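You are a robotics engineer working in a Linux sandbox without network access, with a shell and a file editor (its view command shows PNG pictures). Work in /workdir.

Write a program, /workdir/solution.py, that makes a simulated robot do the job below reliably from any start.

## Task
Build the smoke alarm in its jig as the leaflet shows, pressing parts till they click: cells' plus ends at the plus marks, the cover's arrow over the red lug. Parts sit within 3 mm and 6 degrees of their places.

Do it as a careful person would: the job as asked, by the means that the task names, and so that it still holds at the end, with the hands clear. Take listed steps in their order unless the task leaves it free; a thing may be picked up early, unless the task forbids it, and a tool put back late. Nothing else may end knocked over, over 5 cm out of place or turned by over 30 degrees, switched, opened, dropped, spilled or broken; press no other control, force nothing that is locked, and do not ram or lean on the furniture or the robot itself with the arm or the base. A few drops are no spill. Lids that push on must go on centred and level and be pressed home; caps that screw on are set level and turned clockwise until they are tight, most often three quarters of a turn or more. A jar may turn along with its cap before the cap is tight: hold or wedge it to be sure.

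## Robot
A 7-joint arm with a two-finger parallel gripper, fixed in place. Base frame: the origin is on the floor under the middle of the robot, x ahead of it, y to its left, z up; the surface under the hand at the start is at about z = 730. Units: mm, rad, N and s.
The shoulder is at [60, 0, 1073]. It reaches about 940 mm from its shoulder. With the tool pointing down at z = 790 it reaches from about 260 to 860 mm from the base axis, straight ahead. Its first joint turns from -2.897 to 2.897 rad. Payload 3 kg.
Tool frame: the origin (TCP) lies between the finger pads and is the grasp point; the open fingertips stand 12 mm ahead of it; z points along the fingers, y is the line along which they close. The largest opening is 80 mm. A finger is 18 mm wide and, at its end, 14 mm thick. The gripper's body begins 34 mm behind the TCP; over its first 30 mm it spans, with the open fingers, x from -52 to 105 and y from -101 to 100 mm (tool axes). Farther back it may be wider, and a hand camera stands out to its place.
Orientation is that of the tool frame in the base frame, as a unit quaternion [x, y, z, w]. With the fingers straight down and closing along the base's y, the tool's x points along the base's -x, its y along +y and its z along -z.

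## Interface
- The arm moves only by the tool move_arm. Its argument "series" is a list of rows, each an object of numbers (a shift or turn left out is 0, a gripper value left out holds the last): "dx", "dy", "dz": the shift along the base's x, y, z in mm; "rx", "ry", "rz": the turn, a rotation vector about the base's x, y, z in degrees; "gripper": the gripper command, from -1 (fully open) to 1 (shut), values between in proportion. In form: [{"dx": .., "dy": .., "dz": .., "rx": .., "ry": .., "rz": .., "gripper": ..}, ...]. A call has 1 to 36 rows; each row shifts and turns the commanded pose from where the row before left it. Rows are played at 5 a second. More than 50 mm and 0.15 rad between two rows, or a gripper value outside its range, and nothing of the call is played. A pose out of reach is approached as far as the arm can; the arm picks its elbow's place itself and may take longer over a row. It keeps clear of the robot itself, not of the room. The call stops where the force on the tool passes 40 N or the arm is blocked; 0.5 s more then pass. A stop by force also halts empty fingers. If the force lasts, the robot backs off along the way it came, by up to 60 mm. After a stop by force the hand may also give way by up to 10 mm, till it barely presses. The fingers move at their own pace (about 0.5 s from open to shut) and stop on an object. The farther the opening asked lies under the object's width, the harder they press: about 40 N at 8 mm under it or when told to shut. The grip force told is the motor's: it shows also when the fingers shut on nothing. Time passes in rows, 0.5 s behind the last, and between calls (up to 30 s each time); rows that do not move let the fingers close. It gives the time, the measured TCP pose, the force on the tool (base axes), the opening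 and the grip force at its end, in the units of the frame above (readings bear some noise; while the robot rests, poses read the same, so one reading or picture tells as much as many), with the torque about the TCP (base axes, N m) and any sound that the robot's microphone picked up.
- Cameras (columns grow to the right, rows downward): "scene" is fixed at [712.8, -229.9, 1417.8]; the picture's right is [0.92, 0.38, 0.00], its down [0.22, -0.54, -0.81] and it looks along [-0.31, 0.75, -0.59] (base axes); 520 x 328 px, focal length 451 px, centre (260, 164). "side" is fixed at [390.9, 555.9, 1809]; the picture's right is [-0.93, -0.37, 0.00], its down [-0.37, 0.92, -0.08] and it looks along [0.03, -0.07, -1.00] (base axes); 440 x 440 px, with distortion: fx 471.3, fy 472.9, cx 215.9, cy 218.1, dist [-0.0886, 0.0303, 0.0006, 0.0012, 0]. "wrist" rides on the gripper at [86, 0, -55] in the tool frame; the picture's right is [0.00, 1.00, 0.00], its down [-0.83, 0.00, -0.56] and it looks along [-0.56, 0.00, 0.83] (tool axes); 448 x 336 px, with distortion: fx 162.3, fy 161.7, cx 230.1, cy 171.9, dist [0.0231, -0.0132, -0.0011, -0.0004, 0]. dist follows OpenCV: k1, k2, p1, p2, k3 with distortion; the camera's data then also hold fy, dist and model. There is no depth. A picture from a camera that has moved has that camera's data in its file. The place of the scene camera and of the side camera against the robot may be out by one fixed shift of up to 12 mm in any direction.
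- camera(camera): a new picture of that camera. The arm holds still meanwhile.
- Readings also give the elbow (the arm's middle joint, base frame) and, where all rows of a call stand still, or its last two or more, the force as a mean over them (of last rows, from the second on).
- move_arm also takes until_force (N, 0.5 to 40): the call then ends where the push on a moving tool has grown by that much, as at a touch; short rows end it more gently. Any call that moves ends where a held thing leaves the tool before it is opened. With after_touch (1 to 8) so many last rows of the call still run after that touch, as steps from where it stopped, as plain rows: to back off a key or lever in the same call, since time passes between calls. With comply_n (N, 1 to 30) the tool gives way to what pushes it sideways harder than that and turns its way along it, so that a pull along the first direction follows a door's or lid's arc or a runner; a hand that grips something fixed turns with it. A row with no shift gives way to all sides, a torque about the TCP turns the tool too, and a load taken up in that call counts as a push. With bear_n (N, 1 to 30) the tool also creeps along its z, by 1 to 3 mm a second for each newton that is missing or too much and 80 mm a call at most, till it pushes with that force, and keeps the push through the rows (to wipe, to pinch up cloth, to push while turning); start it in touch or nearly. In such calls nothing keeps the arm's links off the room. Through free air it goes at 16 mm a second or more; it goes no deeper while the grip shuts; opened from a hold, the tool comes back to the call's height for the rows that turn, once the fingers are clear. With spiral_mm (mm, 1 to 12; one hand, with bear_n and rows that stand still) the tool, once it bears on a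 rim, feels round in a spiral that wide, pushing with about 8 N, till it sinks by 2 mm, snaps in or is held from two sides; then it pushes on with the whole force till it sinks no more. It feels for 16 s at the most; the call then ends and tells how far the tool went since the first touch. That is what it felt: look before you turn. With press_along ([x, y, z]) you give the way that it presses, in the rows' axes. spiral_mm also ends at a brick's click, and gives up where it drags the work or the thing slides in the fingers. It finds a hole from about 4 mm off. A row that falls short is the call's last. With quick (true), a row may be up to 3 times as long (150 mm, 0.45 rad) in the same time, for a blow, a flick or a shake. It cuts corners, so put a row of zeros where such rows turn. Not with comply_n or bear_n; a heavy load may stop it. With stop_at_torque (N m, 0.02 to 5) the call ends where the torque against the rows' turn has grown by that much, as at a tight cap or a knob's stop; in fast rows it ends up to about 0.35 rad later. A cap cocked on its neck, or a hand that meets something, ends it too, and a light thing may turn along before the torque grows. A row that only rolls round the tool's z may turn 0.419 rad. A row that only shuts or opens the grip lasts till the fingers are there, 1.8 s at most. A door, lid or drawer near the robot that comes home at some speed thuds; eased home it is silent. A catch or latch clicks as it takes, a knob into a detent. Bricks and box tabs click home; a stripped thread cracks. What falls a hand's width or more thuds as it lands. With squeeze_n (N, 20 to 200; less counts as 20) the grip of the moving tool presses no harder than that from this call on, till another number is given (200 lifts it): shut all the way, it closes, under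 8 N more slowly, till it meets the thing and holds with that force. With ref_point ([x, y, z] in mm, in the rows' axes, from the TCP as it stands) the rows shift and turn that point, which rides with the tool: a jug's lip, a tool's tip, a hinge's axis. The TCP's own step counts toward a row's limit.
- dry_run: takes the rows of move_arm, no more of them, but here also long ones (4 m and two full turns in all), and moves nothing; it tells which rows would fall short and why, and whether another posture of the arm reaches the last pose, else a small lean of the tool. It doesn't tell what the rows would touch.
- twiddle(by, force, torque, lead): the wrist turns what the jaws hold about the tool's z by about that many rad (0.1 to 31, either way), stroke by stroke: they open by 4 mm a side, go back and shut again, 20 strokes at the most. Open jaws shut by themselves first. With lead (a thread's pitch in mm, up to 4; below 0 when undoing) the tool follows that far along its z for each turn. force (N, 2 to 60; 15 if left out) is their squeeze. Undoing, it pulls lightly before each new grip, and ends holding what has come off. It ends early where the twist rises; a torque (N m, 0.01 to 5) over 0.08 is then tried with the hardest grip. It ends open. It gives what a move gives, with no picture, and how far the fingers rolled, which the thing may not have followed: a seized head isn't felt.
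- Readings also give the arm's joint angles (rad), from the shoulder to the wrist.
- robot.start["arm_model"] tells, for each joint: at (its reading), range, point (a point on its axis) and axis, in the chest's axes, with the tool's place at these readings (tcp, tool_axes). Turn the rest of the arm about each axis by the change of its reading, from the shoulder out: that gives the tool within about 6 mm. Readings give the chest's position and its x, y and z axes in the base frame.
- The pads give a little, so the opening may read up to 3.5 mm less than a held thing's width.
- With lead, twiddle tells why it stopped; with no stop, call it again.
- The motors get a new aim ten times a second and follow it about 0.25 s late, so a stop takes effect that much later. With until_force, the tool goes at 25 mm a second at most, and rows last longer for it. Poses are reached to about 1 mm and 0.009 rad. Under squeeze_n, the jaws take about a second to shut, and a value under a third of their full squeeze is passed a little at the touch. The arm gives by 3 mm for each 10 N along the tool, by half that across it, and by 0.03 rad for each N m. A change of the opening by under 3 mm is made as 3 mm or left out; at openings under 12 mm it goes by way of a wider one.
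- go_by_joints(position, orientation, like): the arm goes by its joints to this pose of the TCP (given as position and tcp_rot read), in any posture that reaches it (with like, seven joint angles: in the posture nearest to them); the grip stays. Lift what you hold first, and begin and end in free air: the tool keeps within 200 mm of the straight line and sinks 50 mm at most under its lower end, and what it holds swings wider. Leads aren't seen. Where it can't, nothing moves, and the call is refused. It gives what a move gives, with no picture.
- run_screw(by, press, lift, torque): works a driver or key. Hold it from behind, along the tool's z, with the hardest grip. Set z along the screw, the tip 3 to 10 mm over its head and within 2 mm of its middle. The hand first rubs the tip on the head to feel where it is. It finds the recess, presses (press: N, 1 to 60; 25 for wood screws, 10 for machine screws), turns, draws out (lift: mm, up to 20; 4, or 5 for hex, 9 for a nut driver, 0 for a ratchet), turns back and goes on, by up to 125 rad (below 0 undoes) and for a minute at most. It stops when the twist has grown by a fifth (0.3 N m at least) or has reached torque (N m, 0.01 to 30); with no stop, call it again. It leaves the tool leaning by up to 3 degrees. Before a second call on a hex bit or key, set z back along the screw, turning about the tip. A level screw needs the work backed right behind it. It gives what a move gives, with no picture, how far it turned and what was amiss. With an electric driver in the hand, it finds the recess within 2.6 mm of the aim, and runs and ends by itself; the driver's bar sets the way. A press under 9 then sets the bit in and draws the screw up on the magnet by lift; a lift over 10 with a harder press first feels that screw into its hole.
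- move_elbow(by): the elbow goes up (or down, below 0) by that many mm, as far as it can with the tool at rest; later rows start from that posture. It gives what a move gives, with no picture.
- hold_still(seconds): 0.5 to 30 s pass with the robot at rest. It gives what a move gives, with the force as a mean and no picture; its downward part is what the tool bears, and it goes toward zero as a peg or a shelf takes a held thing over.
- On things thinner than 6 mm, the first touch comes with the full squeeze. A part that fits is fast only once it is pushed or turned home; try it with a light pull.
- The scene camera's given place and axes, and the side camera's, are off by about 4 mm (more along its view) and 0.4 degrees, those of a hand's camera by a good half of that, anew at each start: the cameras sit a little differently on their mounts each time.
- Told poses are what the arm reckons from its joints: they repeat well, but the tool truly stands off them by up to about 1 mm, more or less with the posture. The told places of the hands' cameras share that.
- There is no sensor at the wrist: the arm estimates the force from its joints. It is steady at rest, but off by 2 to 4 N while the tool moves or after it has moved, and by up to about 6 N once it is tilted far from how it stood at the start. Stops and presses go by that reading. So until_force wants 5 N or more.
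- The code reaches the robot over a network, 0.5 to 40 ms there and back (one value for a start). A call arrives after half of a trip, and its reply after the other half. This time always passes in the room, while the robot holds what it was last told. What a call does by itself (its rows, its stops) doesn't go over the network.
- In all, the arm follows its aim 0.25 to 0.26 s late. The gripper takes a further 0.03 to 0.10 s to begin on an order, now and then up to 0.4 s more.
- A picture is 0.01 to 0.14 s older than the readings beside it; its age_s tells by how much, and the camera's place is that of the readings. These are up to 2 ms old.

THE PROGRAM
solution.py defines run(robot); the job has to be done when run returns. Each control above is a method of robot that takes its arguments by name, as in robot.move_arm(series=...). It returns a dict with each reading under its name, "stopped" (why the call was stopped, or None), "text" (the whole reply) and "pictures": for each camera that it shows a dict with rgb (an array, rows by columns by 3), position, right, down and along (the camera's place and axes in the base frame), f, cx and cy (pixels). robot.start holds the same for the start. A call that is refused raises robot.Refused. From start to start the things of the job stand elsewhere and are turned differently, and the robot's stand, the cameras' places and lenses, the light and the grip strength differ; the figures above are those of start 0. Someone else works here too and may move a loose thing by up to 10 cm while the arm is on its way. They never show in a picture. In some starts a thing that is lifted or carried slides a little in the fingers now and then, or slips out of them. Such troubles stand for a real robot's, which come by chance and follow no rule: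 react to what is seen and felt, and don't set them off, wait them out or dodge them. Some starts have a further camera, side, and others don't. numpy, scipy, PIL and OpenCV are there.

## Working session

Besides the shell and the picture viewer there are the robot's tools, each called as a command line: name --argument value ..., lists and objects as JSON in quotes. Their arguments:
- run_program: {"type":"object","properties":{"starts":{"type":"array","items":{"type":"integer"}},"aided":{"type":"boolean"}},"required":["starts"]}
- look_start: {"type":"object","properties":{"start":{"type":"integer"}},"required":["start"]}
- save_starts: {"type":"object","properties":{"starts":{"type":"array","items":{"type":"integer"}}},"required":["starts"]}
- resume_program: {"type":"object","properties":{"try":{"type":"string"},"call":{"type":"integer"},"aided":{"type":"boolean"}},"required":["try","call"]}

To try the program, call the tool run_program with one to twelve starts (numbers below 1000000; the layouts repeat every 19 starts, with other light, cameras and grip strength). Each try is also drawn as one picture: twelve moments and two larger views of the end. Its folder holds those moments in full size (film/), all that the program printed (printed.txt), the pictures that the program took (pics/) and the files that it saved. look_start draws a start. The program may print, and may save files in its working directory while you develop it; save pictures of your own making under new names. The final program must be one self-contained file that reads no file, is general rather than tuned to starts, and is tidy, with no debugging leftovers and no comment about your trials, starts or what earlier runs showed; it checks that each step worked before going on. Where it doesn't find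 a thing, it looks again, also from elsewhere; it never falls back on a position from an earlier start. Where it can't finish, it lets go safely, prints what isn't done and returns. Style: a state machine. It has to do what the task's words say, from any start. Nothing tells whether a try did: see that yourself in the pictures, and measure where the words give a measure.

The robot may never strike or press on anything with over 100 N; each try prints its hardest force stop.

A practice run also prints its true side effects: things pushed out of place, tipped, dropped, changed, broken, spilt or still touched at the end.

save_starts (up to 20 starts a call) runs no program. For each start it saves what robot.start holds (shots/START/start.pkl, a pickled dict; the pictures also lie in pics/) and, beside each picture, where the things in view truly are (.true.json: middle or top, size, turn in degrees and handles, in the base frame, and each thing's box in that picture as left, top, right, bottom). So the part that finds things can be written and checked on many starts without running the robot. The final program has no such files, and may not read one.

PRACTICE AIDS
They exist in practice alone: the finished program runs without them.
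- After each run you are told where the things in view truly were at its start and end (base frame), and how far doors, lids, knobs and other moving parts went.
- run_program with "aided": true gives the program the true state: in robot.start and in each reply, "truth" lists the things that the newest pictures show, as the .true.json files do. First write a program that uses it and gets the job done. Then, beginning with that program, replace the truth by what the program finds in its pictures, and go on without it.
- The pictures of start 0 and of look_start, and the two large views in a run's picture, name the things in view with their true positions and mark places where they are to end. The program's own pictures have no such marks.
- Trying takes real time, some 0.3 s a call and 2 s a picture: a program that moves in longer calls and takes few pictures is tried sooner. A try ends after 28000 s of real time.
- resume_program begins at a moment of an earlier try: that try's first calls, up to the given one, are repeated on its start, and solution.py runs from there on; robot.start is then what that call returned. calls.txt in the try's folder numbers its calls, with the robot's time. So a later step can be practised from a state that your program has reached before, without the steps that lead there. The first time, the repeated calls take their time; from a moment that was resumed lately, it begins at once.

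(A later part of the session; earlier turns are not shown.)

```bash
cd /workdir && cat src/a_base.py src/b_model.py src/c_view.py
```

```text
import itertools
import math
from dataclasses import dataclass, replace
from functools import cached_property, lru_cache

import cv2
import numpy as np
from scipy import ndimage
from scipy.spatial.transform import Rotation


# ---------------------------------------------------------------- frames

def frame(x=0.0, y=0.0, z=0.0, yaw=0.0, pitch=0.0, roll=0.0):
    """A 4x4 pose; the angles are in degrees, about z, then the new y, then the new x."""
    a, b, c = math.radians(yaw), math.radians(pitch), math.radians(roll)
    ca, sa, cb, sb, cc, sc = math.cos(a), math.sin(a), math.cos(b), math.sin(b), math.cos(c), math.sin(c)
    return np.array([[ca * cb, ca * sb * sc - sa * cc, ca * sb * cc + sa * sc, x],
                     [sa * cb, sa * sb * sc + ca * cc, sa * sb * cc - ca * sc, y],
                     [-sb, cb * sc, cb * cc, z],
                     [0.0, 0.0, 0.0, 1.0]])


def inverse(pose):
    return np.linalg.inv(pose)


def apply(pose, points):
    return np.asarray(points, float) @ pose[:3, :3].T + pose[:3, 3]


def shifted(pose, x=0.0, y=0.0, z=0.0):
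    """The pose moved along the outer frame's axes."""
    return frame(x, y, z) @ pose


def nudged(pose, twist, about):
    """The pose moved by twist[:3] and turned by the rotation vector twist[3:] about a point."""
    turn = cv2.Rodrigues(np.asarray(twist[3:], float))[0]
    out = np.eye(4)
    out[:3, :3] = turn @ pose[:3, :3]
    out[:3, 3] = turn @ (pose[:3, 3] - about) + about + twist[:3]
    return out


def turn_between(start, end):
    """Rotation vector that takes the axes of one pose to those of another."""
    return Rotation.from_matrix(end[:3, :3] @ start[:3, :3].T).as_rotvec()


def norm(vector):
    return float(np.linalg.norm(vector))


def heading(vector):
    return math.degrees(math.atan2(vector[1], vector[0]))


def wrap(degrees):
    return (degrees + 180.0) % 360.0 - 180.0


# ---------------------------------------------------------------- solid models

# Colours as multiples of the table's colour.
COLOURS = {
    "table": (1.0, 1.0, 1.0), "white": (1.05, 1.12, 1.30), "black": (0.14, 0.148, 0.17),
    "grey": (0.42, 0.46, 0.56), "mesh": (0.37, 0.37, 0.38), "navy": (0.31, 0.43, 0.68),
    "green": (0.23, 0.53, 0.37), "orange": (1.12, 0.59, 0.28), "purple": (0.50, 0.36, 0.90),
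    "blue": (0.26, 0.50, 1.05), "red": (1.0, 0.31, 0.31), "teal": (0.29, 0.73, 0.77),
    "yellow": (1.12, 0.96, 0.24), "brass": (0.85, 0.69, 0.23), "indigo": (0.28, 0.26, 0.56),
    "lilac": (0.72, 0.53, 1.02), "paper": (1.12, 1.16, 1.25), "print": (0.62, 0.66, 0.77),
    "rim": (0.70, 0.76, 0.90), "lettering": (0.60, 0.61, 0.90),
}


@dataclass
class Solid:
    """An upright prism with a round or a square outline, hollow if it has a bore."""
    round: bool
    half: tuple
    z: tuple
    colour: str
    at: tuple = (0.0, 0.0)
    bore: tuple = None
    yaw: float = 0.0
    traced: bool = True


def disc(radius, z, colour, at=(0.0, 0.0), bore=None, traced=True):
    return Solid(True, (radius, radius), z, colour, at, bore and (bore, bore), 0.0, traced)


def block(half, z, colour, at=(0.0, 0.0), bore=None, yaw=0.0, traced=True):
    return Solid(False, half, z, colour, at, bore, yaw, traced)


def slab_span(start, step, low, high):
    step = np.where(np.abs(step) < 1e-9, 1e-9, step)
    a, b = (low - start) / step, (high - start) / step
    return np.minimum(a, b), np.maximum(a, b)


def outline_span(is_round, half, start, step):
    """Where flat rays enter and leave an outline."""
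    if not is_round:
        (a0, a1), (b0, b1) = (slab_span(start[k], step[:, k], -half[k], half[k]) for k in (0, 1))
        return np.maximum(a0, b0), np.minimum(a1, b1)
    a = (step ** 2).sum(1) + 1e-12
    b = step @ start
    square = b * b - a * (start @ start - half[0] ** 2)
    root = np.sqrt(np.maximum(square, 0.0))
    return np.where(square > 0, (-b - root) / a, np.inf), np.where(square > 0, (-b + root) / a, -np.inf)


def cast(solids, eye, rays):
    """For each ray from the eye: how far it goes and which solid it meets (-1: none)."""
    reach = np.full(len(rays), np.inf)
    met = np.full(len(rays), -1)
    for index, solid in enumerate(solids):
        axes = frame(yaw=solid.yaw)[:2, :2]
        start, step = (eye[:2] - solid.at) @ axes, rays[:, :2] @ axes
        z0, z1 = slab_span(eye[2], rays[:, 2], *solid.z)
        t0, t1 = outline_span(solid.round, solid.half, start, step)
        t0, t1 = np.maximum(t0, z0), np.minimum(t1, z1)
        if solid.bore:
            b0, b1 = outline_span(solid.round, solid.bore, start, step)
            t0 = np.where((b0 <= t0) & (t0 < b1), b1, t0)
        nearer = (t0 <= t1) & (t0 > 0) & (t0 < reach)
        reach[nearer], met[nearer] = t0[nearer], index
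    return reach, met


def unit_outline(is_round, half, pitch):
    """Points along an outline, in units of its half sizes, and its directions there."""
    if is_round:
        count = int(np.clip(2 * math.pi * half[0] / pitch, 12, 120))
        angle = (np.arange(count) + 0.5) * 2 * math.pi / count
        return np.c_[np.cos(angle), np.sin(angle)], np.c_[-np.sin(angle), np.cos(angle)]
    points, along = [], []
    for axis in (0, 1):
        span = max(0.2, 1 - 1.3 / half[axis])
        for t in np.linspace(-span, span, int(np.clip(2 * half[axis] / pitch, 2, 30))):
            for side in (-1.0, 1.0):
                points.append((side, t) if axis else (t, side))
                along.append((0.0, 1.0) if axis else (1.0, 0.0))
    return np.array(points), np.array(along)


def edge_marks(solids, eye, pitch):
    """Places on the solids' edges and silhouettes, as rows of
    (solid, on the bore?, u, v, w in units of the solid, direction of the edge)."""
    rows = []
    for index, solid in enumerate(solids):
        if not solid.traced:
            continue
        height = solid.z[1] - solid.z[0]
        for inner, half in enumerate((solid.half, solid.bore) if solid.bore else (solid.half,)):
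            points, along = unit_outline(solid.round, half, pitch)
            ones = np.ones(len(points))
            for level in (1.0, 0.0) if height > 0.5 else (1.0,):
                rows.append(np.c_[index * ones, inner * ones, points, level * ones, along, 0 * ones])
        if height < 3:
            continue
        corners = [(-1, -1), (-1, 1), (1, -1), (1, 1)]
        if solid.round:
            offset = eye[:2] - solid.at
            if norm(offset) <= solid.half[0]:
                continue
            middle, spread = math.atan2(offset[1], offset[0]), math.acos(solid.half[0] / norm(offset))
            corners = [(math.cos(middle + s), math.sin(middle + s)) for s in (-spread, spread)]
        levels = np.linspace(1.3 / height, 1 - 1.3 / height, max(2, int(height / pitch)))
        rows.append(np.array([(index, 0, u, v, w, 0, 0, 1) for u, v in corners for w in levels], float))
    return np.vstack(rows)


def mark_places(solids, marks):
    """Positions and directions of edge marks in the model's frame."""
    table = np.array([(*s.half, *(s.bore or s.half), *s.at, *s.z, math.radians(s.yaw)) for s in solids])
    row = table[marks[:, 0].astype(int)]
    flat = marks[:, 2:4] * np.where(marks[:, 1:2] > 0, row[:, 2:4], row[:, 0:2])
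    cos, sin = np.cos(row[:, 8]), np.sin(row[:, 8])
    points = np.c_[row[:, 4] + cos * flat[:, 0] - sin * flat[:, 1], row[:, 5] + sin * flat[:, 0] + cos * flat[:, 1],
                   row[:, 6] + marks[:, 4] * (row[:, 7] - row[:, 6])]
    return points, np.c_[cos * marks[:, 5] - sin * marks[:, 6], sin * marks[:, 5] + cos * marks[:, 6], marks[:, 7]]


# ---------------------------------------------------------------- the kit

def polar(radius, degrees):
    return radius * math.cos(math.radians(degrees)), radius * math.sin(math.radians(degrees))


def film(level):
    return level, level + 0.02


def optic(colour):
    lenses = [block((0.02, 1.65), (10.15, 13.45), "black", (side * 3.95, 0)) for side in (-1, 1)]
    return [block((3.95, 5.8), (0, 18.5), colour)] + lenses


JIG_TOP = 10.0
JIG = ([disc(87.8, (0, JIG_TOP), "navy")]
       + [block((3.3, 14.1), (JIG_TOP, 16.1), "white", polar(76.8, a), yaw=a) for a in (30, 90, 150, 210, 330)]
       + [block((5.0, 5.4), (JIG_TOP, 15.8), "red", (x, -76.5)) for x in (-13.05, 13.05)]
       + [block((9, 10), (0, 6), "white", (x, 0), traced=False) for x in (-97, 97)])

SHELL = ([disc(69.3, (0, 14.9), "white", bore=66.9), disc(67, (0, 3), "white", traced=False),
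          block((6.55, 5.3), (0, 5.2), "red", (0, -74.4))]
         + [disc(5, (3, 8), "white", at, traced=False) for at in ((0, 0), (50, 0), (-50, 0), (-28, 22), (24, -22))]
         + [disc(4, (3, 15), "white", at, traced=False) for at in ((-24, -22), (28, 22))]
         + [block((28.3, 9.9), (3, 9.4), "white", (0, y), (26.1, 7.7), traced=False) for y in (-47, 47)])

BOARD = ([block((58, 28.9), (0, 1.7), "green"),
          block((5.5, 6.55), film(1.7), "orange", (-8.1, 0.6)), block((5.5, 6.55), film(1.7), "purple", (8.1, 0.6)),
          disc(8.9, (1.7, 5.6), "black", (-43.1, 4.0), 6.5), disc(7.1, (1.7, 7.6), "white", (-40.2, -20.5), 5.2),
          block((7.05, 12.3), (1.7, 6.8), "black", (44.85, -11), (5.8, 10.6)),
          disc(6.3, (1.7, 18.8), "indigo", (46.1, 19.1), traced=False)]
         + [disc(2, (1.7, 7), "white", (0, y), traced=False) for y in (-13, 13)])

CHAMBER = [disc(19.65, (0, 9.25), "black", bore=17), disc(17, (0, 3), "black", traced=False),
           block((6.25, 8.3), (3, 7.3), "orange", (-8, 0), (4.4, 6.3)),
           block((6.25, 8.3), (3, 7.3), "purple", (8, 0), (4.4, 6.3))]

COVER = ([disc(72.8, (0, 26.3), "white"), disc(70.9, (26.3, 29.3), "white"), disc(26.6, (29.3, 43.6), "white", traced=False),
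          disc(9.2, (29.3, 33.5), "white", (45.2, -20), 6, traced=False),
          disc(2.7, film(29.3), "red", (-40, -20.5)), disc(10.3, film(29.3), "print", (-45.9, 6.05))]
         + [block((1.5, 3.2), film(29.3), "red", np.add((0, -59.9), polar(1.5, a)), yaw=a) for a in (90, 210, 330)])

MODELS = {
    "jig": JIG, "leaflet": [block((210, 150), (-2, 0), "paper", (0, 150))],
    "shell": SHELL, "board": BOARD, "chamber": CHAMBER, "cover": COVER,
    "emitter": optic("orange"), "receiver": optic("purple"),
    "horn": [disc(12.25, (4.5, 16), "brass"), disc(6, (0, 4.5), "brass"), disc(2.7, film(16), "black")],
    "pipe": [disc(5.65, (6, 21.5), "red"), disc(4.15, (0, 6), "red")],
    "radio": [block((6.3, 11.3), (5.5, 19.5), "blue"), block((4.6, 9.8), (0, 5.5), "black")],
    "screen": [disc(22.3, (0, 24.7), "mesh", bore=20.3), disc(22.3, (24.7, 26.5), "rim", bore=20.0),
               disc(20.3, (0, 0.5), "mesh", traced=False)],
    "lid": [disc(22.3, (4.3, 11.8), "grey"), disc(19.5, (0, 4.3), "grey", traced=False)],
    "cell": [disc(6.85, (-24.3, 15), "indigo"), disc(6.85, (15, 24.3), "lilac")],
    "button": [disc(8.1, (6, 12.5), "teal"), disc(5.2, (0, 6), "teal")],
    "cap": [disc(29.5, (0, 16.1), "yellow"), disc(7.5, (16.1, 28), "yellow")],
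}


# ---------------------------------------------------------------- pictures

CAMERA_MOUNT = frame(85.6, 0.0, -53.9, yaw=90.0, roll=-34.2)


def hand_solids(width):
    """What the hand hides from its own camera, in the tool's frame."""
    solids = [block((24, 110), (-120, -32.5), "white")]
    for side in (-1, 1):
        solids.append(block((10.3, 8.5), (-9.5, 13.3), "black", (0, side * (width / 2 + 7.2))))
        solids.append(block((11.5, 8), (-17, -9.5), "white", (0, side * (width / 2 + 13))))
        solids.append(block((12.5, 9.5), (-34, -17), "white", (0, side * (width / 2 + 19))))
    return solids


def table_colour(rgb, tint):
    """The commonest bright colour whose tint lies near the given one."""
    pixels = cv2.blur(rgb.astype(np.float32), (5, 5))[::4, ::4].reshape(-1, 3)
    pixels = pixels[(pixels.min(1) > 40) & (pixels.max(1) < 245)]
    tints = np.log(pixels[:, [0, 2]] / pixels[:, 1:2])
    centre, near = np.log(tint), pixels
    for radius in (0.07, 0.05, 0.035, 0.035):
        close = np.linalg.norm(tints - centre, axis=1) < radius
        if close.sum() > 30:
            centre, near = np.median(tints[close], axis=0), pixels[close]
    return np.percentile(near[:, 1], 60) * np.array([math.exp(centre[0]), 1.0, math.exp(centre[1])])


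def split_colours(colours):
    """Tint and lightness, both on a logarithmic scale."""
    logs = np.log(np.maximum(colours, 0) + 0.04)
    light = logs.mean(-1)
    return logs - light[..., None], light


def widened(image, margin):
    return cv2.dilate(image, cv2.getStructuringElement(cv2.MORPH_ELLIPSE, (2 * margin + 1,) * 2))


class View:
    """A wrist picture with its lens and pose; colours are multiples of the table's."""

    def __init__(self, picture, width, mount):
        self.focal = np.array([picture["f"], picture.get("fy", picture["f"])], float)
        self.centre = np.array([picture["cx"], picture["cy"]], float)
        self.dist = np.array(picture.get("dist", np.zeros(5)), float)
        told = np.eye(4)
        told[:3, :3] = Rotation.from_matrix(np.array([picture[k] for k in ("right", "down", "along")]).T).as_matrix()
        told[:3, 3] = picture["position"]
        self.tool = told @ inverse(CAMERA_MOUNT)
        self.mount = mount
        self.hand = hand_solids(width)
        rgb = np.asarray(picture["rgb"])
        body = rgb[-25:, 100:-100].reshape(-1, 3).mean(0)
        colour = table_colour(rgb[:235], np.array([1.045 * body[0], 0.895 * body[2]]) / body[1])
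        self.image = (rgb / colour).astype(np.float32)
        self.likenesses = {}

    @property
    def pose(self):
        return self.tool @ self.mount

    @property
    def eye(self):
        return self.pose[:3, 3]

    def project(self, points):
        local = apply(inverse(self.pose), points)
        depth = np.maximum(local[..., 2], 1e-3)
        x, y = np.clip(local[..., 0] / depth, -1.7, 1.7), np.clip(local[..., 1] / depth, -1.4, 1.4)
        k1, k2, p1, p2, k3 = self.dist
        r = x * x + y * y
        gain = 1 + r * (k1 + r * (k2 + r * k3))
        bent = np.stack([x * gain + 2 * p1 * x * y + p2 * (r + 2 * x * x),
                         y * gain + p1 * (r + 2 * y * y) + 2 * p2 * x * y], -1)
        return bent * self.focal + self.centre

    def rays(self, pixels):
        lens = np.array([[self.focal[0], 0, self.centre[0]], [0, self.focal[1], self.centre[1]], [0, 0, 1]])
        flat = cv2.undistortPoints(np.asarray(pixels, float).reshape(-1, 1, 2), lens, self.dist).reshape(-1, 2)
        rays = np.c_[flat, np.ones(len(flat))] @ self.pose[:3, :3].T
        return rays / np.linalg.norm(rays, axis=1, keepdims=True)

    def inside(self, pixels, margin=3):
        size = np.array(self.image.shape[1::-1])
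        return ((pixels > margin) & (pixels < size - 1 - margin)).all(-1)

    def sees(self, point):
        pixel = self.project(point)
        return self.inside(pixel) and self.unblocked[int(pixel[1]), int(pixel[0])] > 0

    def sample(self, pixels, image=None, method=cv2.INTER_CUBIC):
        """Colours at a two-dimensional array of pixel places."""
        pixels = pixels.astype(np.float32)
        return cv2.remap(self.image if image is None else image, pixels[..., 0], pixels[..., 1],
                         method, borderMode=cv2.BORDER_REPLICATE)

    def cast(self, solids, pose, rays):
        back = inverse(pose)
        return cast(solids, apply(back, self.eye), rays @ back[:3, :3].T)

    def render(self, solids, pose, outline=None):
        """For each pixel, which of the solids it shows (-1: none)."""
        height, width = self.image.shape[:2]
        low, high = np.zeros(2, int), np.array([width, height])
        if outline is not None:
            pixels = self.project(outline)
            low, high = (np.clip(corner, 0, high).astype(int) for corner in (pixels.min(0) - 2, pixels.max(0) + 3))
        shown = np.full((height, width), -1)
        if (high > low).all():
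            step = 1 + (high - low).max() // 110
            y, x = np.mgrid[low[1]:high[1]:step, low[0]:high[0]:step] + (step - 1) / 2
            met = self.cast(solids, pose, self.rays(np.c_[x.ravel(), y.ravel()]))[1].reshape(x.shape)
            window = shown[low[1]:high[1], low[0]:high[0]]
            window[:] = met.repeat(step, 0).repeat(step, 1)[:window.shape[0], :window.shape[1]]
        return shown

    @cached_property
    def unblocked(self):
        """1 where the hand leaves the view free, else 0."""
        return 1 - widened((self.render(self.hand, self.tool) >= 0).astype(np.float32), 5)

    @cached_property
    def shades(self):
        return split_colours(cv2.GaussianBlur(self.image, (0, 0), 0.7))

    @cached_property
    def open_table(self):
        """Where the picture shows wide stretches of table."""
        labels = ndimage.label(ndimage.binary_opening(self.likeness("table") > 0.6, np.ones((5, 5))))[0]
        wide = (np.bincount(labels.ravel()) > 700)[labels] & (labels > 0)
        return ndimage.binary_dilation(wide, iterations=4, mask=self.likeness("table") > 0.15)

    def likeness(self, colour):
        """How much each pixel looks like a colour, in light or shade and under more or less sheen."""
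        if colour not in self.likenesses:
            tint, light = self.shades
            own_tint, own_light = split_colours(np.array(COLOURS[colour], np.float32))
            share = np.clip(tint @ own_tint / (own_tint @ own_tint + 1e-6), 0.7, 1.4)
            off = np.linalg.norm(tint - share[..., None] * own_tint, axis=-1)
            off /= 0.028 + 0.11 * norm(own_tint) + 0.011 * np.exp(-light)
            dim = np.maximum(np.abs(light - own_light + 0.15) - 0.35, 0) / 0.22
            self.likenesses[colour] = np.exp(-0.5 * (off ** 2 + dim ** 2)).astype(np.float32)
        return self.likenesses[colour]


# ---------------------------------------------------------------- fitting models to pictures

def contrast_filter(inner, outer):
    """Weights over R, G, B that rise by 1 from the outer colour to the inner and are little moved by shadows."""
    step = np.array(COLOURS[inner]) - COLOURS[outer]
    light = step.mean()
    weights = step - light + 0.6 * math.copysign(max(abs(light) - 0.35, 0.0), light)
    if norm(weights) < 0.1:
        return None
    return weights / (weights @ step)


@dataclass
class Trace:
    """The edges of a model that one picture should show."""
    view: View
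    marks: np.ndarray
    points: np.ndarray
    normals: np.ndarray
    filters: np.ndarray
    found: np.ndarray = None
    strength: np.ndarray = None


def visible_edges(view, solids, pose, ground="table", others=(), pitch=1.5):
    """Edge marks that are in view and part two different colours, with their normals in the picture."""
    marks = edge_marks(solids, apply(inverse(pose), view.eye), pitch)
    points, along = mark_places(solids, marks)
    world = apply(pose, points)
    pixels = view.project(world)
    tangent = view.project(apply(pose, points + 0.2 * along)) - pixels
    normals = tangent[:, ::-1] * (1, -1) / (np.linalg.norm(tangent, axis=1, keepdims=True) + 1e-9)
    offsets = np.array([-1.6, -0.15, 0.15, 1.6])
    rays = view.rays(pixels[:, None] + offsets[:, None] * normals[:, None])
    reach, met = view.cast(solids, pose, rays)
    names = list(COLOURS)
    colour = np.array([names.index(s.colour) for s in solids] + [names.index(ground)])[met]
    own = reach.copy()
    for other, place in others:
        distance, met = view.cast(other, place, rays)
        nearer = distance < reach
        reach[nearer] = distance[nearer]
        colour[nearer] = np.array([names.index(s.colour) for s in other])[met[nearer]]
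    hand = np.isfinite(view.cast(view.hand, view.tool, rays)[0]).reshape(-1, 4).any(1)
    colour, reach, own = colour.reshape(-1, 4), reach.reshape(-1, 4), own.reshape(-1, 4)
    distance = np.linalg.norm(world - view.eye, axis=1)
    keep = view.inside(pixels) & ~hand & (reach[:, 1:3].min(1) > distance - np.where(marks[:, 7] > 0, 3.0, 0.8))
    keep &= own[:, 1:3].min(1) < distance + 6
    keep &= (colour[:, 0] == colour[:, 1]) & (colour[:, 2] == colour[:, 3]) & (colour[:, 1] != colour[:, 2])
    filters = np.zeros((len(marks), 3))
    for a, b in set(zip(colour[keep, 1], colour[keep, 2])):
        weights = contrast_filter(names[b], names[a])
        if weights is not None:
            filters[(colour[:, 1] == a) & (colour[:, 2] == b)] = weights
    keep &= filters.any(1)
    return Trace(view, marks[keep], points[keep], normals[keep], filters[keep])


def search_edges(trace, pose, span):
    """Looks across each expected edge, up to span pixels either way, for the colour step that belongs there."""
    pixels = trace.view.project(apply(pose, trace.points))
    across = np.arange(-span - 2.0, span + 2.01, 0.5)
    line = pixels[:, None] + across[:, None] * trace.normals[:, None]
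    side = trace.normals[:, None, ::-1] * (1, -1)
    colours = sum(trace.view.sample(line + k * side) for k in (-1, 0, 1)) / 3
    profile = np.einsum("nkc,nc->nk", colours, trace.filters)
    slope = ndimage.gaussian_filter1d(profile, 1.5, axis=1, order=1, mode="nearest")
    middle = slope[:, 1:-1]
    peaks = (middle >= slope[:, :-2]) & (middle > slope[:, 2:]) & (np.abs(across[1:-1]) <= span)
    best = 1 + np.argmax(np.where(peaks, middle * np.exp(-0.5 * (across[1:-1] / span) ** 2), -1), axis=1)
    rows = np.arange(len(best))
    before, top, after = slope[rows, best - 1], slope[rows, best], slope[rows, best + 1]
    offset = across[best] + 0.25 * (before - after) / np.minimum(before - 2 * top + after, -1e-9)
    trace.found = pixels + np.clip(offset, -span, span)[:, None] * trace.normals
    trace.strength = np.where(peaks[rows, best - 1], np.clip(top * 7, 0, 1), 0.0)


def misfit(trace, pose):
    return ((trace.view.project(apply(pose, trace.points)) - trace.found) * trace.normals).sum(1)


def robust_weights(trace, errors, scale):
    return trace.strength / (1 + (errors / scale) ** 2) ** 2


def agreement(traces, pose):
    """The share of the expected edges that are seen where the pose puts them."""
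    seen = [np.minimum(t.strength * 3, 1) * np.exp(-0.5 * (misfit(t, pose) / 0.8) ** 2) for t in traces]
    return float(np.concatenate(seen).mean()) if seen else 0.0


STEPS = np.array([0.05, 0.05, 0.05, 0.001, 0.001, 0.001])
ON_TABLE = (5.0, 5.0, 0.0, 0.0, 0.0, 20.0)


def fit(views, solids, pose, leeway=ON_TABLE, spans=(4, 2.5, 1.5), ground="table", others=(), tool=None):
    """Moves a model until its edges lie on those in the pictures. The leeway is how far the pose may be off
    (mm, degrees) along and about the base's axes, or those of a tool that holds it. Returns the pose and its agreement."""
    sigma = np.array(leeway, float) * np.r_[np.ones(3), np.full(3, math.pi / 180)]
    free = np.flatnonzero(sigma)
    basis = np.kron(np.eye(2), np.eye(3) if tool is None else tool[:3, :3])
    pivot = np.array([0, 0, sum(solids[0].z) / 2]) if tool is None else apply(inverse(pose), tool[:3, 3])
    pitch = max(1.0, solids[0].half[0] / 20)
    total, traces = np.zeros(len(free)), []
    for span in spans:
        traces = [t for t in (visible_edges(v, solids, pose, ground, others, pitch) for v in views) if len(t.points) > 5]
        if not traces:
            return pose, 0.0
        for trace in traces:
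            search_edges(trace, pose, span)
        for scale in (span, span / 1.5, span / 2, span / 2):
            about = apply(pose, pivot)
            normal = np.diag(1 / sigma[free] ** 2)
            pull = normal @ total
            for trace in traces:
                errors = misfit(trace, pose)
                slopes = np.array([(misfit(trace, nudged(pose, basis[:, k] * STEPS[k], about)) - errors) / STEPS[k]
                                   for k in free])
                weights = robust_weights(trace, errors, scale) * min(2.0, 80 / len(errors))
                normal = normal + (slopes * weights) @ slopes.T
                pull = pull + (slopes * weights) @ errors
            step = -np.linalg.solve(normal, pull)
            total = total + step
            pose = nudged(pose, basis[:, free] @ step, about)
    return pose, agreement(traces, pose)


def calibrate(views, jig):
    """Fits the camera's mount and the jig's place on the table together; the jig's height is known by touch."""
    mount = views[0].mount

    def changed(step):
        return (nudged(mount, step[:6], mount[:3, 3]),
                nudged(jig, np.r_[step[6:8], 0, 0, 0, step[8]], jig[:3, 3]))

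    def errors_at(step):
        new_mount, new_jig = changed(step)
        for view in views:
            view.mount = new_mount
        return np.concatenate([misfit(t, new_jig) for t in traces])

    sizes = np.r_[STEPS, STEPS[[0, 1, 5]]]
    for span in (10, 8, 5, 3, 2, 1.5):
        traces = [t for t in (visible_edges(v, JIG, jig, pitch=3) for v in views) if len(t.points) > 20]
        for trace in traces:
            search_edges(trace, jig, span)
        strength = np.concatenate([t.strength for t in traces])
        for scale in (span, span / 1.5, span / 2):
            errors = errors_at(np.zeros(9))
            slopes = np.array([(errors_at(step) - errors) / size for step, size in zip(np.diag(sizes), sizes)])
            weights = strength / (1 + (errors / scale) ** 2) ** 2
            normal = (slopes * weights) @ slopes.T + np.diag(1e-3 / sizes ** 2)
            mount, jig = changed(-np.linalg.solve(normal, (slopes * weights) @ errors))
        errors_at(np.zeros(9))
    return mount, jig, agreement(traces, jig)
```

```bash
cd /workdir && cat src/d_kin.py src/e_arm.py src/f_room.py src/g_grips.py
```

```text
# ---------------------------------------------------------------- the arm's geometry

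NEAR_BASE = 400.0


def tool_pose(x, y, z, yaw, lean=0.0):
    """The tool pointing down, its camera looking towards yaw; a positive lean tips its body that way too."""
    return frame(x, y, z, yaw, 180.0 + lean)


def bearing(point):
    """Direction of a point as seen from the shoulder."""
    return heading((point[0] - 60.0, point[1]))


def wrist_turn(pose):
    """The tool's yaw against the arm's bearing, counted within the range of the last joint."""
    return wrap(heading(pose[:3, 1]) - 90 - bearing(pose[:3, 3]) - 45) + 45


class Kinematics:
    """Forward and inverse kinematics from the arm model that the robot tells."""

    def __init__(self, start):
        model = start["arm_model"]
        chest = np.array(start["chest position"], float)
        self.zero = np.array(model["at"], float)
        self.limits = np.array(model["range"], float)
        self.points = np.array(model["point"], float) + chest
        self.axes = np.array(model["axis"], float)
        self.tool = frame(*(chest + model["tcp"]))
        self.tool[:3, :3] = Rotation.from_matrix(np.array(model["tool_axes"]).T).as_matrix()

    def forward(self, joints):
        """The tool's pose, a point on each joint's axis, and the axes."""
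        chain, points, axes = np.eye(4), [], []
        for angle, point, axis in zip(joints - self.zero, self.points, self.axes):
            points.append(apply(chain, point))
            axes.append(chain[:3, :3] @ axis)
            chain = chain @ nudged(np.eye(4), np.r_[0, 0, 0, axis * angle], point)
        return chain @ self.tool, np.array(points), np.array(axes)

    def solve(self, pose, margin=0.06):
        """Joint angles with the elbow upright, or None where the pose is out of reach."""
        azimuth = math.radians(bearing(pose[:3, 3]))
        joints = np.array([azimuth, 0.5, 0.0, 2.2, 0.0, 0.5, -math.radians(wrist_turn(pose))])
        for _ in range(25):
            tool, points, axes = self.forward(joints)
            error = np.r_[(pose[:3, 3] - tool[:3, 3]) / 300, turn_between(tool, pose)]
            if norm(error) < 2e-3:
                inside = (joints > self.limits[:, 0] + margin) & (joints < self.limits[:, 1] - margin)
                return joints if inside.all() else None
            jacobian = np.vstack([np.cross(axes, tool[:3, 3] - points).T / 300, axes.T])
            jacobian[:, 2] = 0
            step = jacobian.T @ np.linalg.solve(jacobian @ jacobian.T + 1e-3 * np.eye(6), error)
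            joints = joints + step * min(1.0, 0.5 / np.abs(step).max())
        return None

    def reaches(self, pose):
        """Close to its base, the arm brings an upright tool in further by swinging the elbow out."""
        radius = norm(pose[:2, 3])
        if pose[2, 2] < -0.9 and 320 < radius < NEAR_BASE:
            pose = shifted(pose, *(pose[:2, 3] * (NEAR_BASE / radius - 1)))
        return self.solve(pose) is not None

# ---------------------------------------------------------------- moving the arm

FINGERTIP = 12.2
STIFFNESS = 2.9
ROW_KEYS = ("dx", "dy", "dz", "rx", "ry", "rz")


class Setback(Exception):
    """Something did not go as planned; the step can be tried again."""


def stance(pose):
    """The tool's place, its yaw counted within the wrist's range, and what is left of its attitude."""
    yaw = bearing(pose[:3, 3]) + wrist_turn(pose)
    rest = tool_pose(0, 0, 0, yaw)[:3, :3].T @ pose[:3, :3]
    return np.r_[pose[:3, 3], yaw, np.degrees(Rotation.from_matrix(rest).as_rotvec())]


def from_stance(values):
    pose = tool_pose(*values[:4])
    pose[:3, :3] = pose[:3, :3] @ cv2.Rodrigues(np.radians(values[4:]))[0]
    return pose


def between(start, end, step=35.0, turn=7.5):
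    """Poses from just after the start up to the end. They bend round the robot's base,
    and the wrist turns the way that its joint allows."""
    a, b = stance(start), stance(end)
    count = max(1, math.ceil(norm(b[:3] - a[:3]) / step), math.ceil(norm(b[3:] - a[3:]) / turn))
    nearest = min(NEAR_BASE, norm(a[:2]), norm(b[:2]))
    poses = []
    for k in range(count):
        values = a + (b - a) * (k + 1) / count
        values[:2] *= max(1.0, nearest / norm(values[:2]))
        poses.append(from_stance(values))
    return poses


def through(poses, step=35.0, turn=7.5):
    """The way from the first pose through all the others."""
    return [pose for a, b in zip(poses, poses[1:]) if not np.allclose(a, b, atol=1e-3) for pose in between(a, b, step, turn)]


class Arm:
    """Keeps track of the commanded pose and turns poses into rows."""

    def __init__(self, robot):
        self.robot = robot
        self.kinematics = Kinematics(robot.start)
        self.clicks = 0
        self.take(robot.start)
        self.aim = self.pose

    def take(self, reading):
        self.reading = reading
        self.pose = frame(*reading["position"])
        self.pose[:3, :3] = Rotation.from_quat(reading["tcp_rot"]).as_matrix()
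        self.force = np.array(reading.get("mean force", reading["ft_force"]), float)
        self.width = float(reading["width"])
        self.joints = np.array(reading["joint angles"], float)
        self.stopped = reading["stopped"] or next((key for key in reading if key.startswith("out of reach")), None)
        self.listen(reading)

    def listen(self, reading):
        self.clicks += any(word in str(reading.get("heard")) for word in ("snap", "click"))

    def rows(self, poses):
        return [dict(zip(ROW_KEYS, map(float, np.r_[b[:3, 3] - a[:3, 3], np.degrees(turn_between(a, b))])))
                for a, b in zip([self.aim] + poses, poses)]

    def can_follow(self, *poses):
        path = through([self.aim, *poses], 80.0, 30.0)
        return not path or "would fall short" not in self.robot.dry_run(series=self.rows(path[:36]))

    def play(self, poses, opening=None, rest=0, **options):
        """Goes through the poses, one a row; returns whether all rows were played."""
        rows = self.rows(poses + (poses[-1:] or [self.aim]) * max(rest, not poses))
        if opening is not None:
            rows[0]["gripper"] = float(np.clip(1 - opening / 40, -1, 1))
        for first in range(0, len(rows), 36):
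            self.take(self.robot.move_arm(series=rows[first:first + 36], **options))
            if self.stopped:
                self.aim = self.pose
                if "left the tool" in self.stopped:
                    raise Setback("it slipped out of the fingers")
                return False
        self.aim = poses[-1] if poses else self.aim
        return True

    def move(self, *poses, step=35.0, **options):
        return self.play(through([self.aim, *poses], step), **options)

    def rise(self, height, **options):
        return self.move(shifted(self.aim, z=height), **options)

    def grip(self, opening, **options):
        self.play([], opening, **options)
        self.play([])

    def settle(self, pose, tolerance=0.25, tries=5):
        """Goes to a pose and works off what friction leaves of the way."""
        self.move(pose, rest=1)
        for _ in range(tries):
            error = np.r_[pose[:3, 3] - self.pose[:3, 3], turn_between(self.pose, pose)]
            if self.stopped or norm(error[:2]) < tolerance and norm(error[3:]) < 0.012:
                break
            self.move(nudged(self.aim, 0.6 * error, self.aim[:3, 3]), rest=1)
        return not self.stopped

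    def feel_down(self, depth, force=6.0, step=3.0):
        """Lowers the tool until it touches something; returns whether it did."""
        return not self.move(shifted(self.aim, z=-depth), step=step, until_force=force)

    def repose(self, pose):
        """Goes to a pose in free air by the joints, ending with the elbow upright."""
        joints = self.kinematics.solve(pose)
        self.take(self.robot.go_by_joints(position=pose[:3, 3].tolist(), like=joints.tolist(),
                                          orientation=Rotation.from_matrix(pose[:3, :3]).as_quat().tolist()))
        self.aim = self.pose if self.stopped else pose

# ---------------------------------------------------------------- room for the hand

MARGINS = (1, 2, 4, 7, 11)


def box_points(x, y, z, pitch):
    """A grid of points over the faces of a box."""
    axes = [np.linspace(low, high, max(2, math.ceil(abs(high - low) / pitch) + 1)) for low, high in (x, y, z)]
    grid = np.stack(np.meshgrid(*axes, indexing="ij"), -1)
    on_face = np.ones(grid.shape[:3], bool)
    on_face[1:-1, 1:-1, 1:-1] = False
    return grid[on_face]


HAND_BODY = np.vstack([box_points((-22, 22), (-101, 101), (-50, -34), 7),
                       box_points((-31, 31), (-101, 101), (-100, -50), 9),
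                       box_points((-54, -30), (-35, 35), (-85, -48), 7),
                       box_points((30, 76), (-14, 14), (-83, -62), 7),
                       box_points((76, 98), (-14, 14), (-83, -52), 7),
                       box_points((98, 108), (-14, 14), (-83, -62), 7),
                       box_points((-55, 55), (-55, 55), (-280, -100), 22)])


@lru_cache(maxsize=None)
def finger_points(width, opening):
    """The space that the fingers sweep between an opening and a part's width."""
    near, far = width / 2, opening / 2
    one = np.vstack([box_points((-9, 9), (near, far + 14.5), (-8, FINGERTIP), 2),
                     box_points((-10, 10), (near, far + 20), (-17, -8), 4),
                     box_points((-11, 11), (near, far + 27), (-34, -17), 5)])
    return np.vstack([one, one * (1, -1, 1)])


def corner_points(solids):
    """Points on the outlines of a model's solids."""
    return mark_places(solids, edge_marks([replace(s, traced=True) for s in solids], np.zeros(3), 4))[0]


def height_patch(low, heights):
    """Heights on a millimetre grid that begins at a corner, widened by each of the margins."""
    return low, np.array([widened(heights.astype(np.float32), margin) for margin in MARGINS])


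class Thing:
    """A model at a pose."""

    def __init__(self, kind, pose, score=1.0):
        self.kind, self.pose, self.score = kind, pose, score
        self.solids = MODELS[kind]

    @cached_property
    def outline(self):
        return apply(self.pose, corner_points(self.solids))

    @property
    def centre(self):
        return (self.outline.min(0) + self.outline.max(0)) / 2

    def from_above(self, x, y):
        """Its heights over a grid (0 beside it), and which solid is on top there."""
        eye = self.centre + (0, 0, 1e5)
        rays = np.c_[x.ravel(), y.ravel(), np.full(x.size, self.centre[2])] - eye
        back = inverse(self.pose)
        reach, met = cast(self.solids, apply(back, eye), rays @ back[:3, :3].T)
        return np.where(met >= 0, eye[2] + reach * rays[:, 2], 0).reshape(x.shape), met.reshape(x.shape)

    @cached_property
    def patch(self):
        low = np.floor(self.outline.min(0)[:2]).astype(int) - MARGINS[-1] - 1
        high = np.ceil(self.outline.max(0)[:2]).astype(int) + MARGINS[-1] + 2
        x, y = np.mgrid[low[0]:high[0], low[1]:high[1]]
        return height_patch(low, self.from_above(x, y)[0])


class Relief:
    """The heights of all that stands on the table, against which poses of the hand are checked."""

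    def __init__(self, patches, table):
        self.table = table
        self.low = np.min([low for low, _ in patches], axis=0) - 1
        size = np.max([low + maps.shape[1:] for low, maps in patches], axis=0) + 1 - self.low
        self.maps = np.zeros((len(MARGINS), *size), np.float32)
        for low, maps in patches:
            x, y = low - self.low
            window = self.maps[:, x:x + maps.shape[1], y:y + maps.shape[2]]
            np.maximum(window, maps, out=window)

    def heights(self, points, level):
        """The heights of the things under the points, these things widened by one of the margins."""
        cells = np.clip(np.rint(points[:, :2]).astype(int) - self.low, 0, np.array(self.maps.shape[1:]) - 1)
        return self.maps[level, cells[:, 0], cells[:, 1]]

    def gap(self, points, level):
        return float((points[:, 2] - self.heights(points, level)).min())

    def room(self, tool, width, opening):
        """The widest margin that the hand keeps at a pose, or 0 where it would touch something."""
        body, fingers = apply(tool, HAND_BODY), apply(tool, finger_points(width, opening))
        if body[:, 2].min() < self.table + 2.5 or fingers[:, 2].min() < self.table + 0.3:
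            return 0
        kept = 0
        for level, margin in enumerate(MARGINS):
            if self.gap(fingers, level) < 0.5 or self.gap(body, max(level, 2)) < 3:
                break
            kept = margin
        return kept

    def passes(self, body, hanging):
        """Whether the hand's body and what hangs below it are well clear, as for travelling."""
        return (min(body[:, 2].min(), hanging[:, 2].min()) > self.table + 10
                and self.gap(body, -1) > 8 and self.gap(hanging, -2) > 6)

# ---------------------------------------------------------------- ways to hold the parts

@dataclass
class Grip:
    """The tool's pose in a part's frame, the part's width there, the opening to come and go with,
    and how much further the fingers may close."""
    tool: np.ndarray
    width: float
    opening: float
    play: float = 5.0


def from_above(width, tips, yaws=range(0, 360, 15), at=(0.0, 0.0), slack=9.0):
    return [Grip(tool_pose(*at, tips + FINGERTIP, yaw), width, width + slack) for yaw in yaws]


CELL_FLAT = frame(pitch=90)

GRIPS = {
    "shell": [grip for a in (32, 148, 212, 328) for grip in from_above(3.0, 7.0, (a - 90, a + 90), polar(68.1, a))],
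    "board": from_above(12.6, 8.0, at=(46.1, 19.1)),
    "chamber": from_above(39.3, 2.0),
    "emitter": from_above(11.6, 8.0, (0, 180)),
    "receiver": from_above(11.6, 8.0, (0, 180)),
    "pipe": from_above(11.3, 8.0),
    "radio": from_above(12.6, 7.5, (90, 270)),
    "horn": from_above(24.5, 7.0),
    "screen": from_above(44.6, 13.0),
    "lid": from_above(44.6, 6.3),
    "cell": [replace(grip, tool=inverse(CELL_FLAT) @ grip.tool) for grip in from_above(50.0, -1.5, (90, 270), (0.6, 0))],
    "cover": from_above(53.2, 31.5, [yaw for yaw in range(0, 360, 15) if abs(wrap(2 * (yaw - 66))) > 70]),
    "cap": from_above(15.0, 17.5),
    "button": from_above(16.2, 6.8),
}

ROUND = ("pipe", "horn", "screen", "lid", "cap", "button")
TWO_WAY = ("emitter", "receiver", "radio")
BOX_SIDE_LEAN, CAMERA_SIDE_LEAN = 50.0, -33.0


def level_cell(pose):
    """The same cell, spun about its axis so that its x points down."""
    axis = pose[:3, 2]
    return frame(*pose[:3, 3], heading(axis), math.degrees(math.acos(np.clip(axis[2], -1, 1))))


def right_way_up(thing):
    return abs(thing.pose[2, 2]) < 0.6 if thing.kind == "cell" else thing.pose[2, 2] > 0.85


def extent(thing, yaw):
    """The least and the greatest coordinates of a thing in level axes turned by yaw."""
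    points = apply(frame(yaw=-yaw), thing.outline)
    return points.min(0), points.max(0)


def side_headings(thing):
    """Directions along which a thing that is not upright can be turned a quarter: its top, if that lies level."""
    if abs(thing.pose[2, 2]) < 0.7:
        return [heading(thing.pose[:3, 2])]
    return [heading(thing.pose[:3, 0]) + turn for turn in range(0, 360, 90 if thing.kind in TWO_WAY else 30)]


def turning_grips(thing, table):
    """Leaning grips on a lying thing, each with the opposite lean that brings its top up."""
    for top in side_headings(thing):
        low, high = extent(thing, top)
        middle = (low + high) / 2
        for lean, other in ((BOX_SIDE_LEAN, CAMERA_SIDE_LEAN), (CAMERA_SIDE_LEAN, BOX_SIDE_LEAN)):
            place = apply(frame(yaw=top), (max(low[0] + 16.2, middle[0]), middle[1], max(table + 15.8, middle[2] + 1)))
            tool = tool_pose(*place, top if lean > 0 else top + 180, lean)
            yield Grip(inverse(thing.pose) @ tool, high[1] - low[1], high[1] - low[1] + 9), other


def upright_grips(thing, table, skew):
    """Grips from above, square to a thing or askew by some degrees."""
    if right_way_up(thing) and not skew:
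        yield from GRIPS[thing.kind]
    if right_way_up(thing) and not skew and thing.kind != "cell":
        return
    for turn in {quarter + side * skew for quarter in (0, 90, 180, 270) for side in (-1, 1)}:
        yaw = side_headings(thing)[0] + turn
        low, high = extent(thing, yaw)
        width, middle = high[1] - low[1], (low + high) / 2
        for along, tips in itertools.product((0, -6, 6), (-5, -1.5)) if width < 68 else ():
            place = apply(frame(yaw=yaw), (middle[0] + along, middle[1], max(table + 1.5, middle[2] + tips) + FINGERTIP))
            yield Grip(inverse(thing.pose) @ tool_pose(*place, yaw), width, width + 7, width - 4)


def shifting_grips(thing, table, lean, skew):
    """Grips, with the tool upright or leaning, by which a thing can be moved as it lies."""
    sink = FINGERTIP * (math.cos(math.radians(lean)) - 1) + 9 * abs(math.sin(math.radians(lean)))
    for grip in upright_grips(thing, table, skew):
        yield replace(grip, tool=grip.tool @ frame(z=-sink, pitch=lean))


def resting(kind, pose, table):
    """The thing as it comes to lie on the table: on the face that is nearest to being down."""
    up = pose[2, :3]
    if kind not in TWO_WAY and abs(up[2]) < 0.7:
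        flat = np.array([up[0], up[1], 0.0]) / norm(up[:2])
    else:
        flat = np.where(np.abs(up) == np.abs(up).max(), np.sign(up), 0.0)
    thing = Thing(kind, pose)
    thing = Thing(kind, nudged(pose, np.r_[0, 0, 0, np.cross(pose[:3, :3] @ flat, (0, 0, 1))], thing.centre))
    return Thing(kind, shifted(thing.pose, z=table - thing.outline[:, 2].min()))
```

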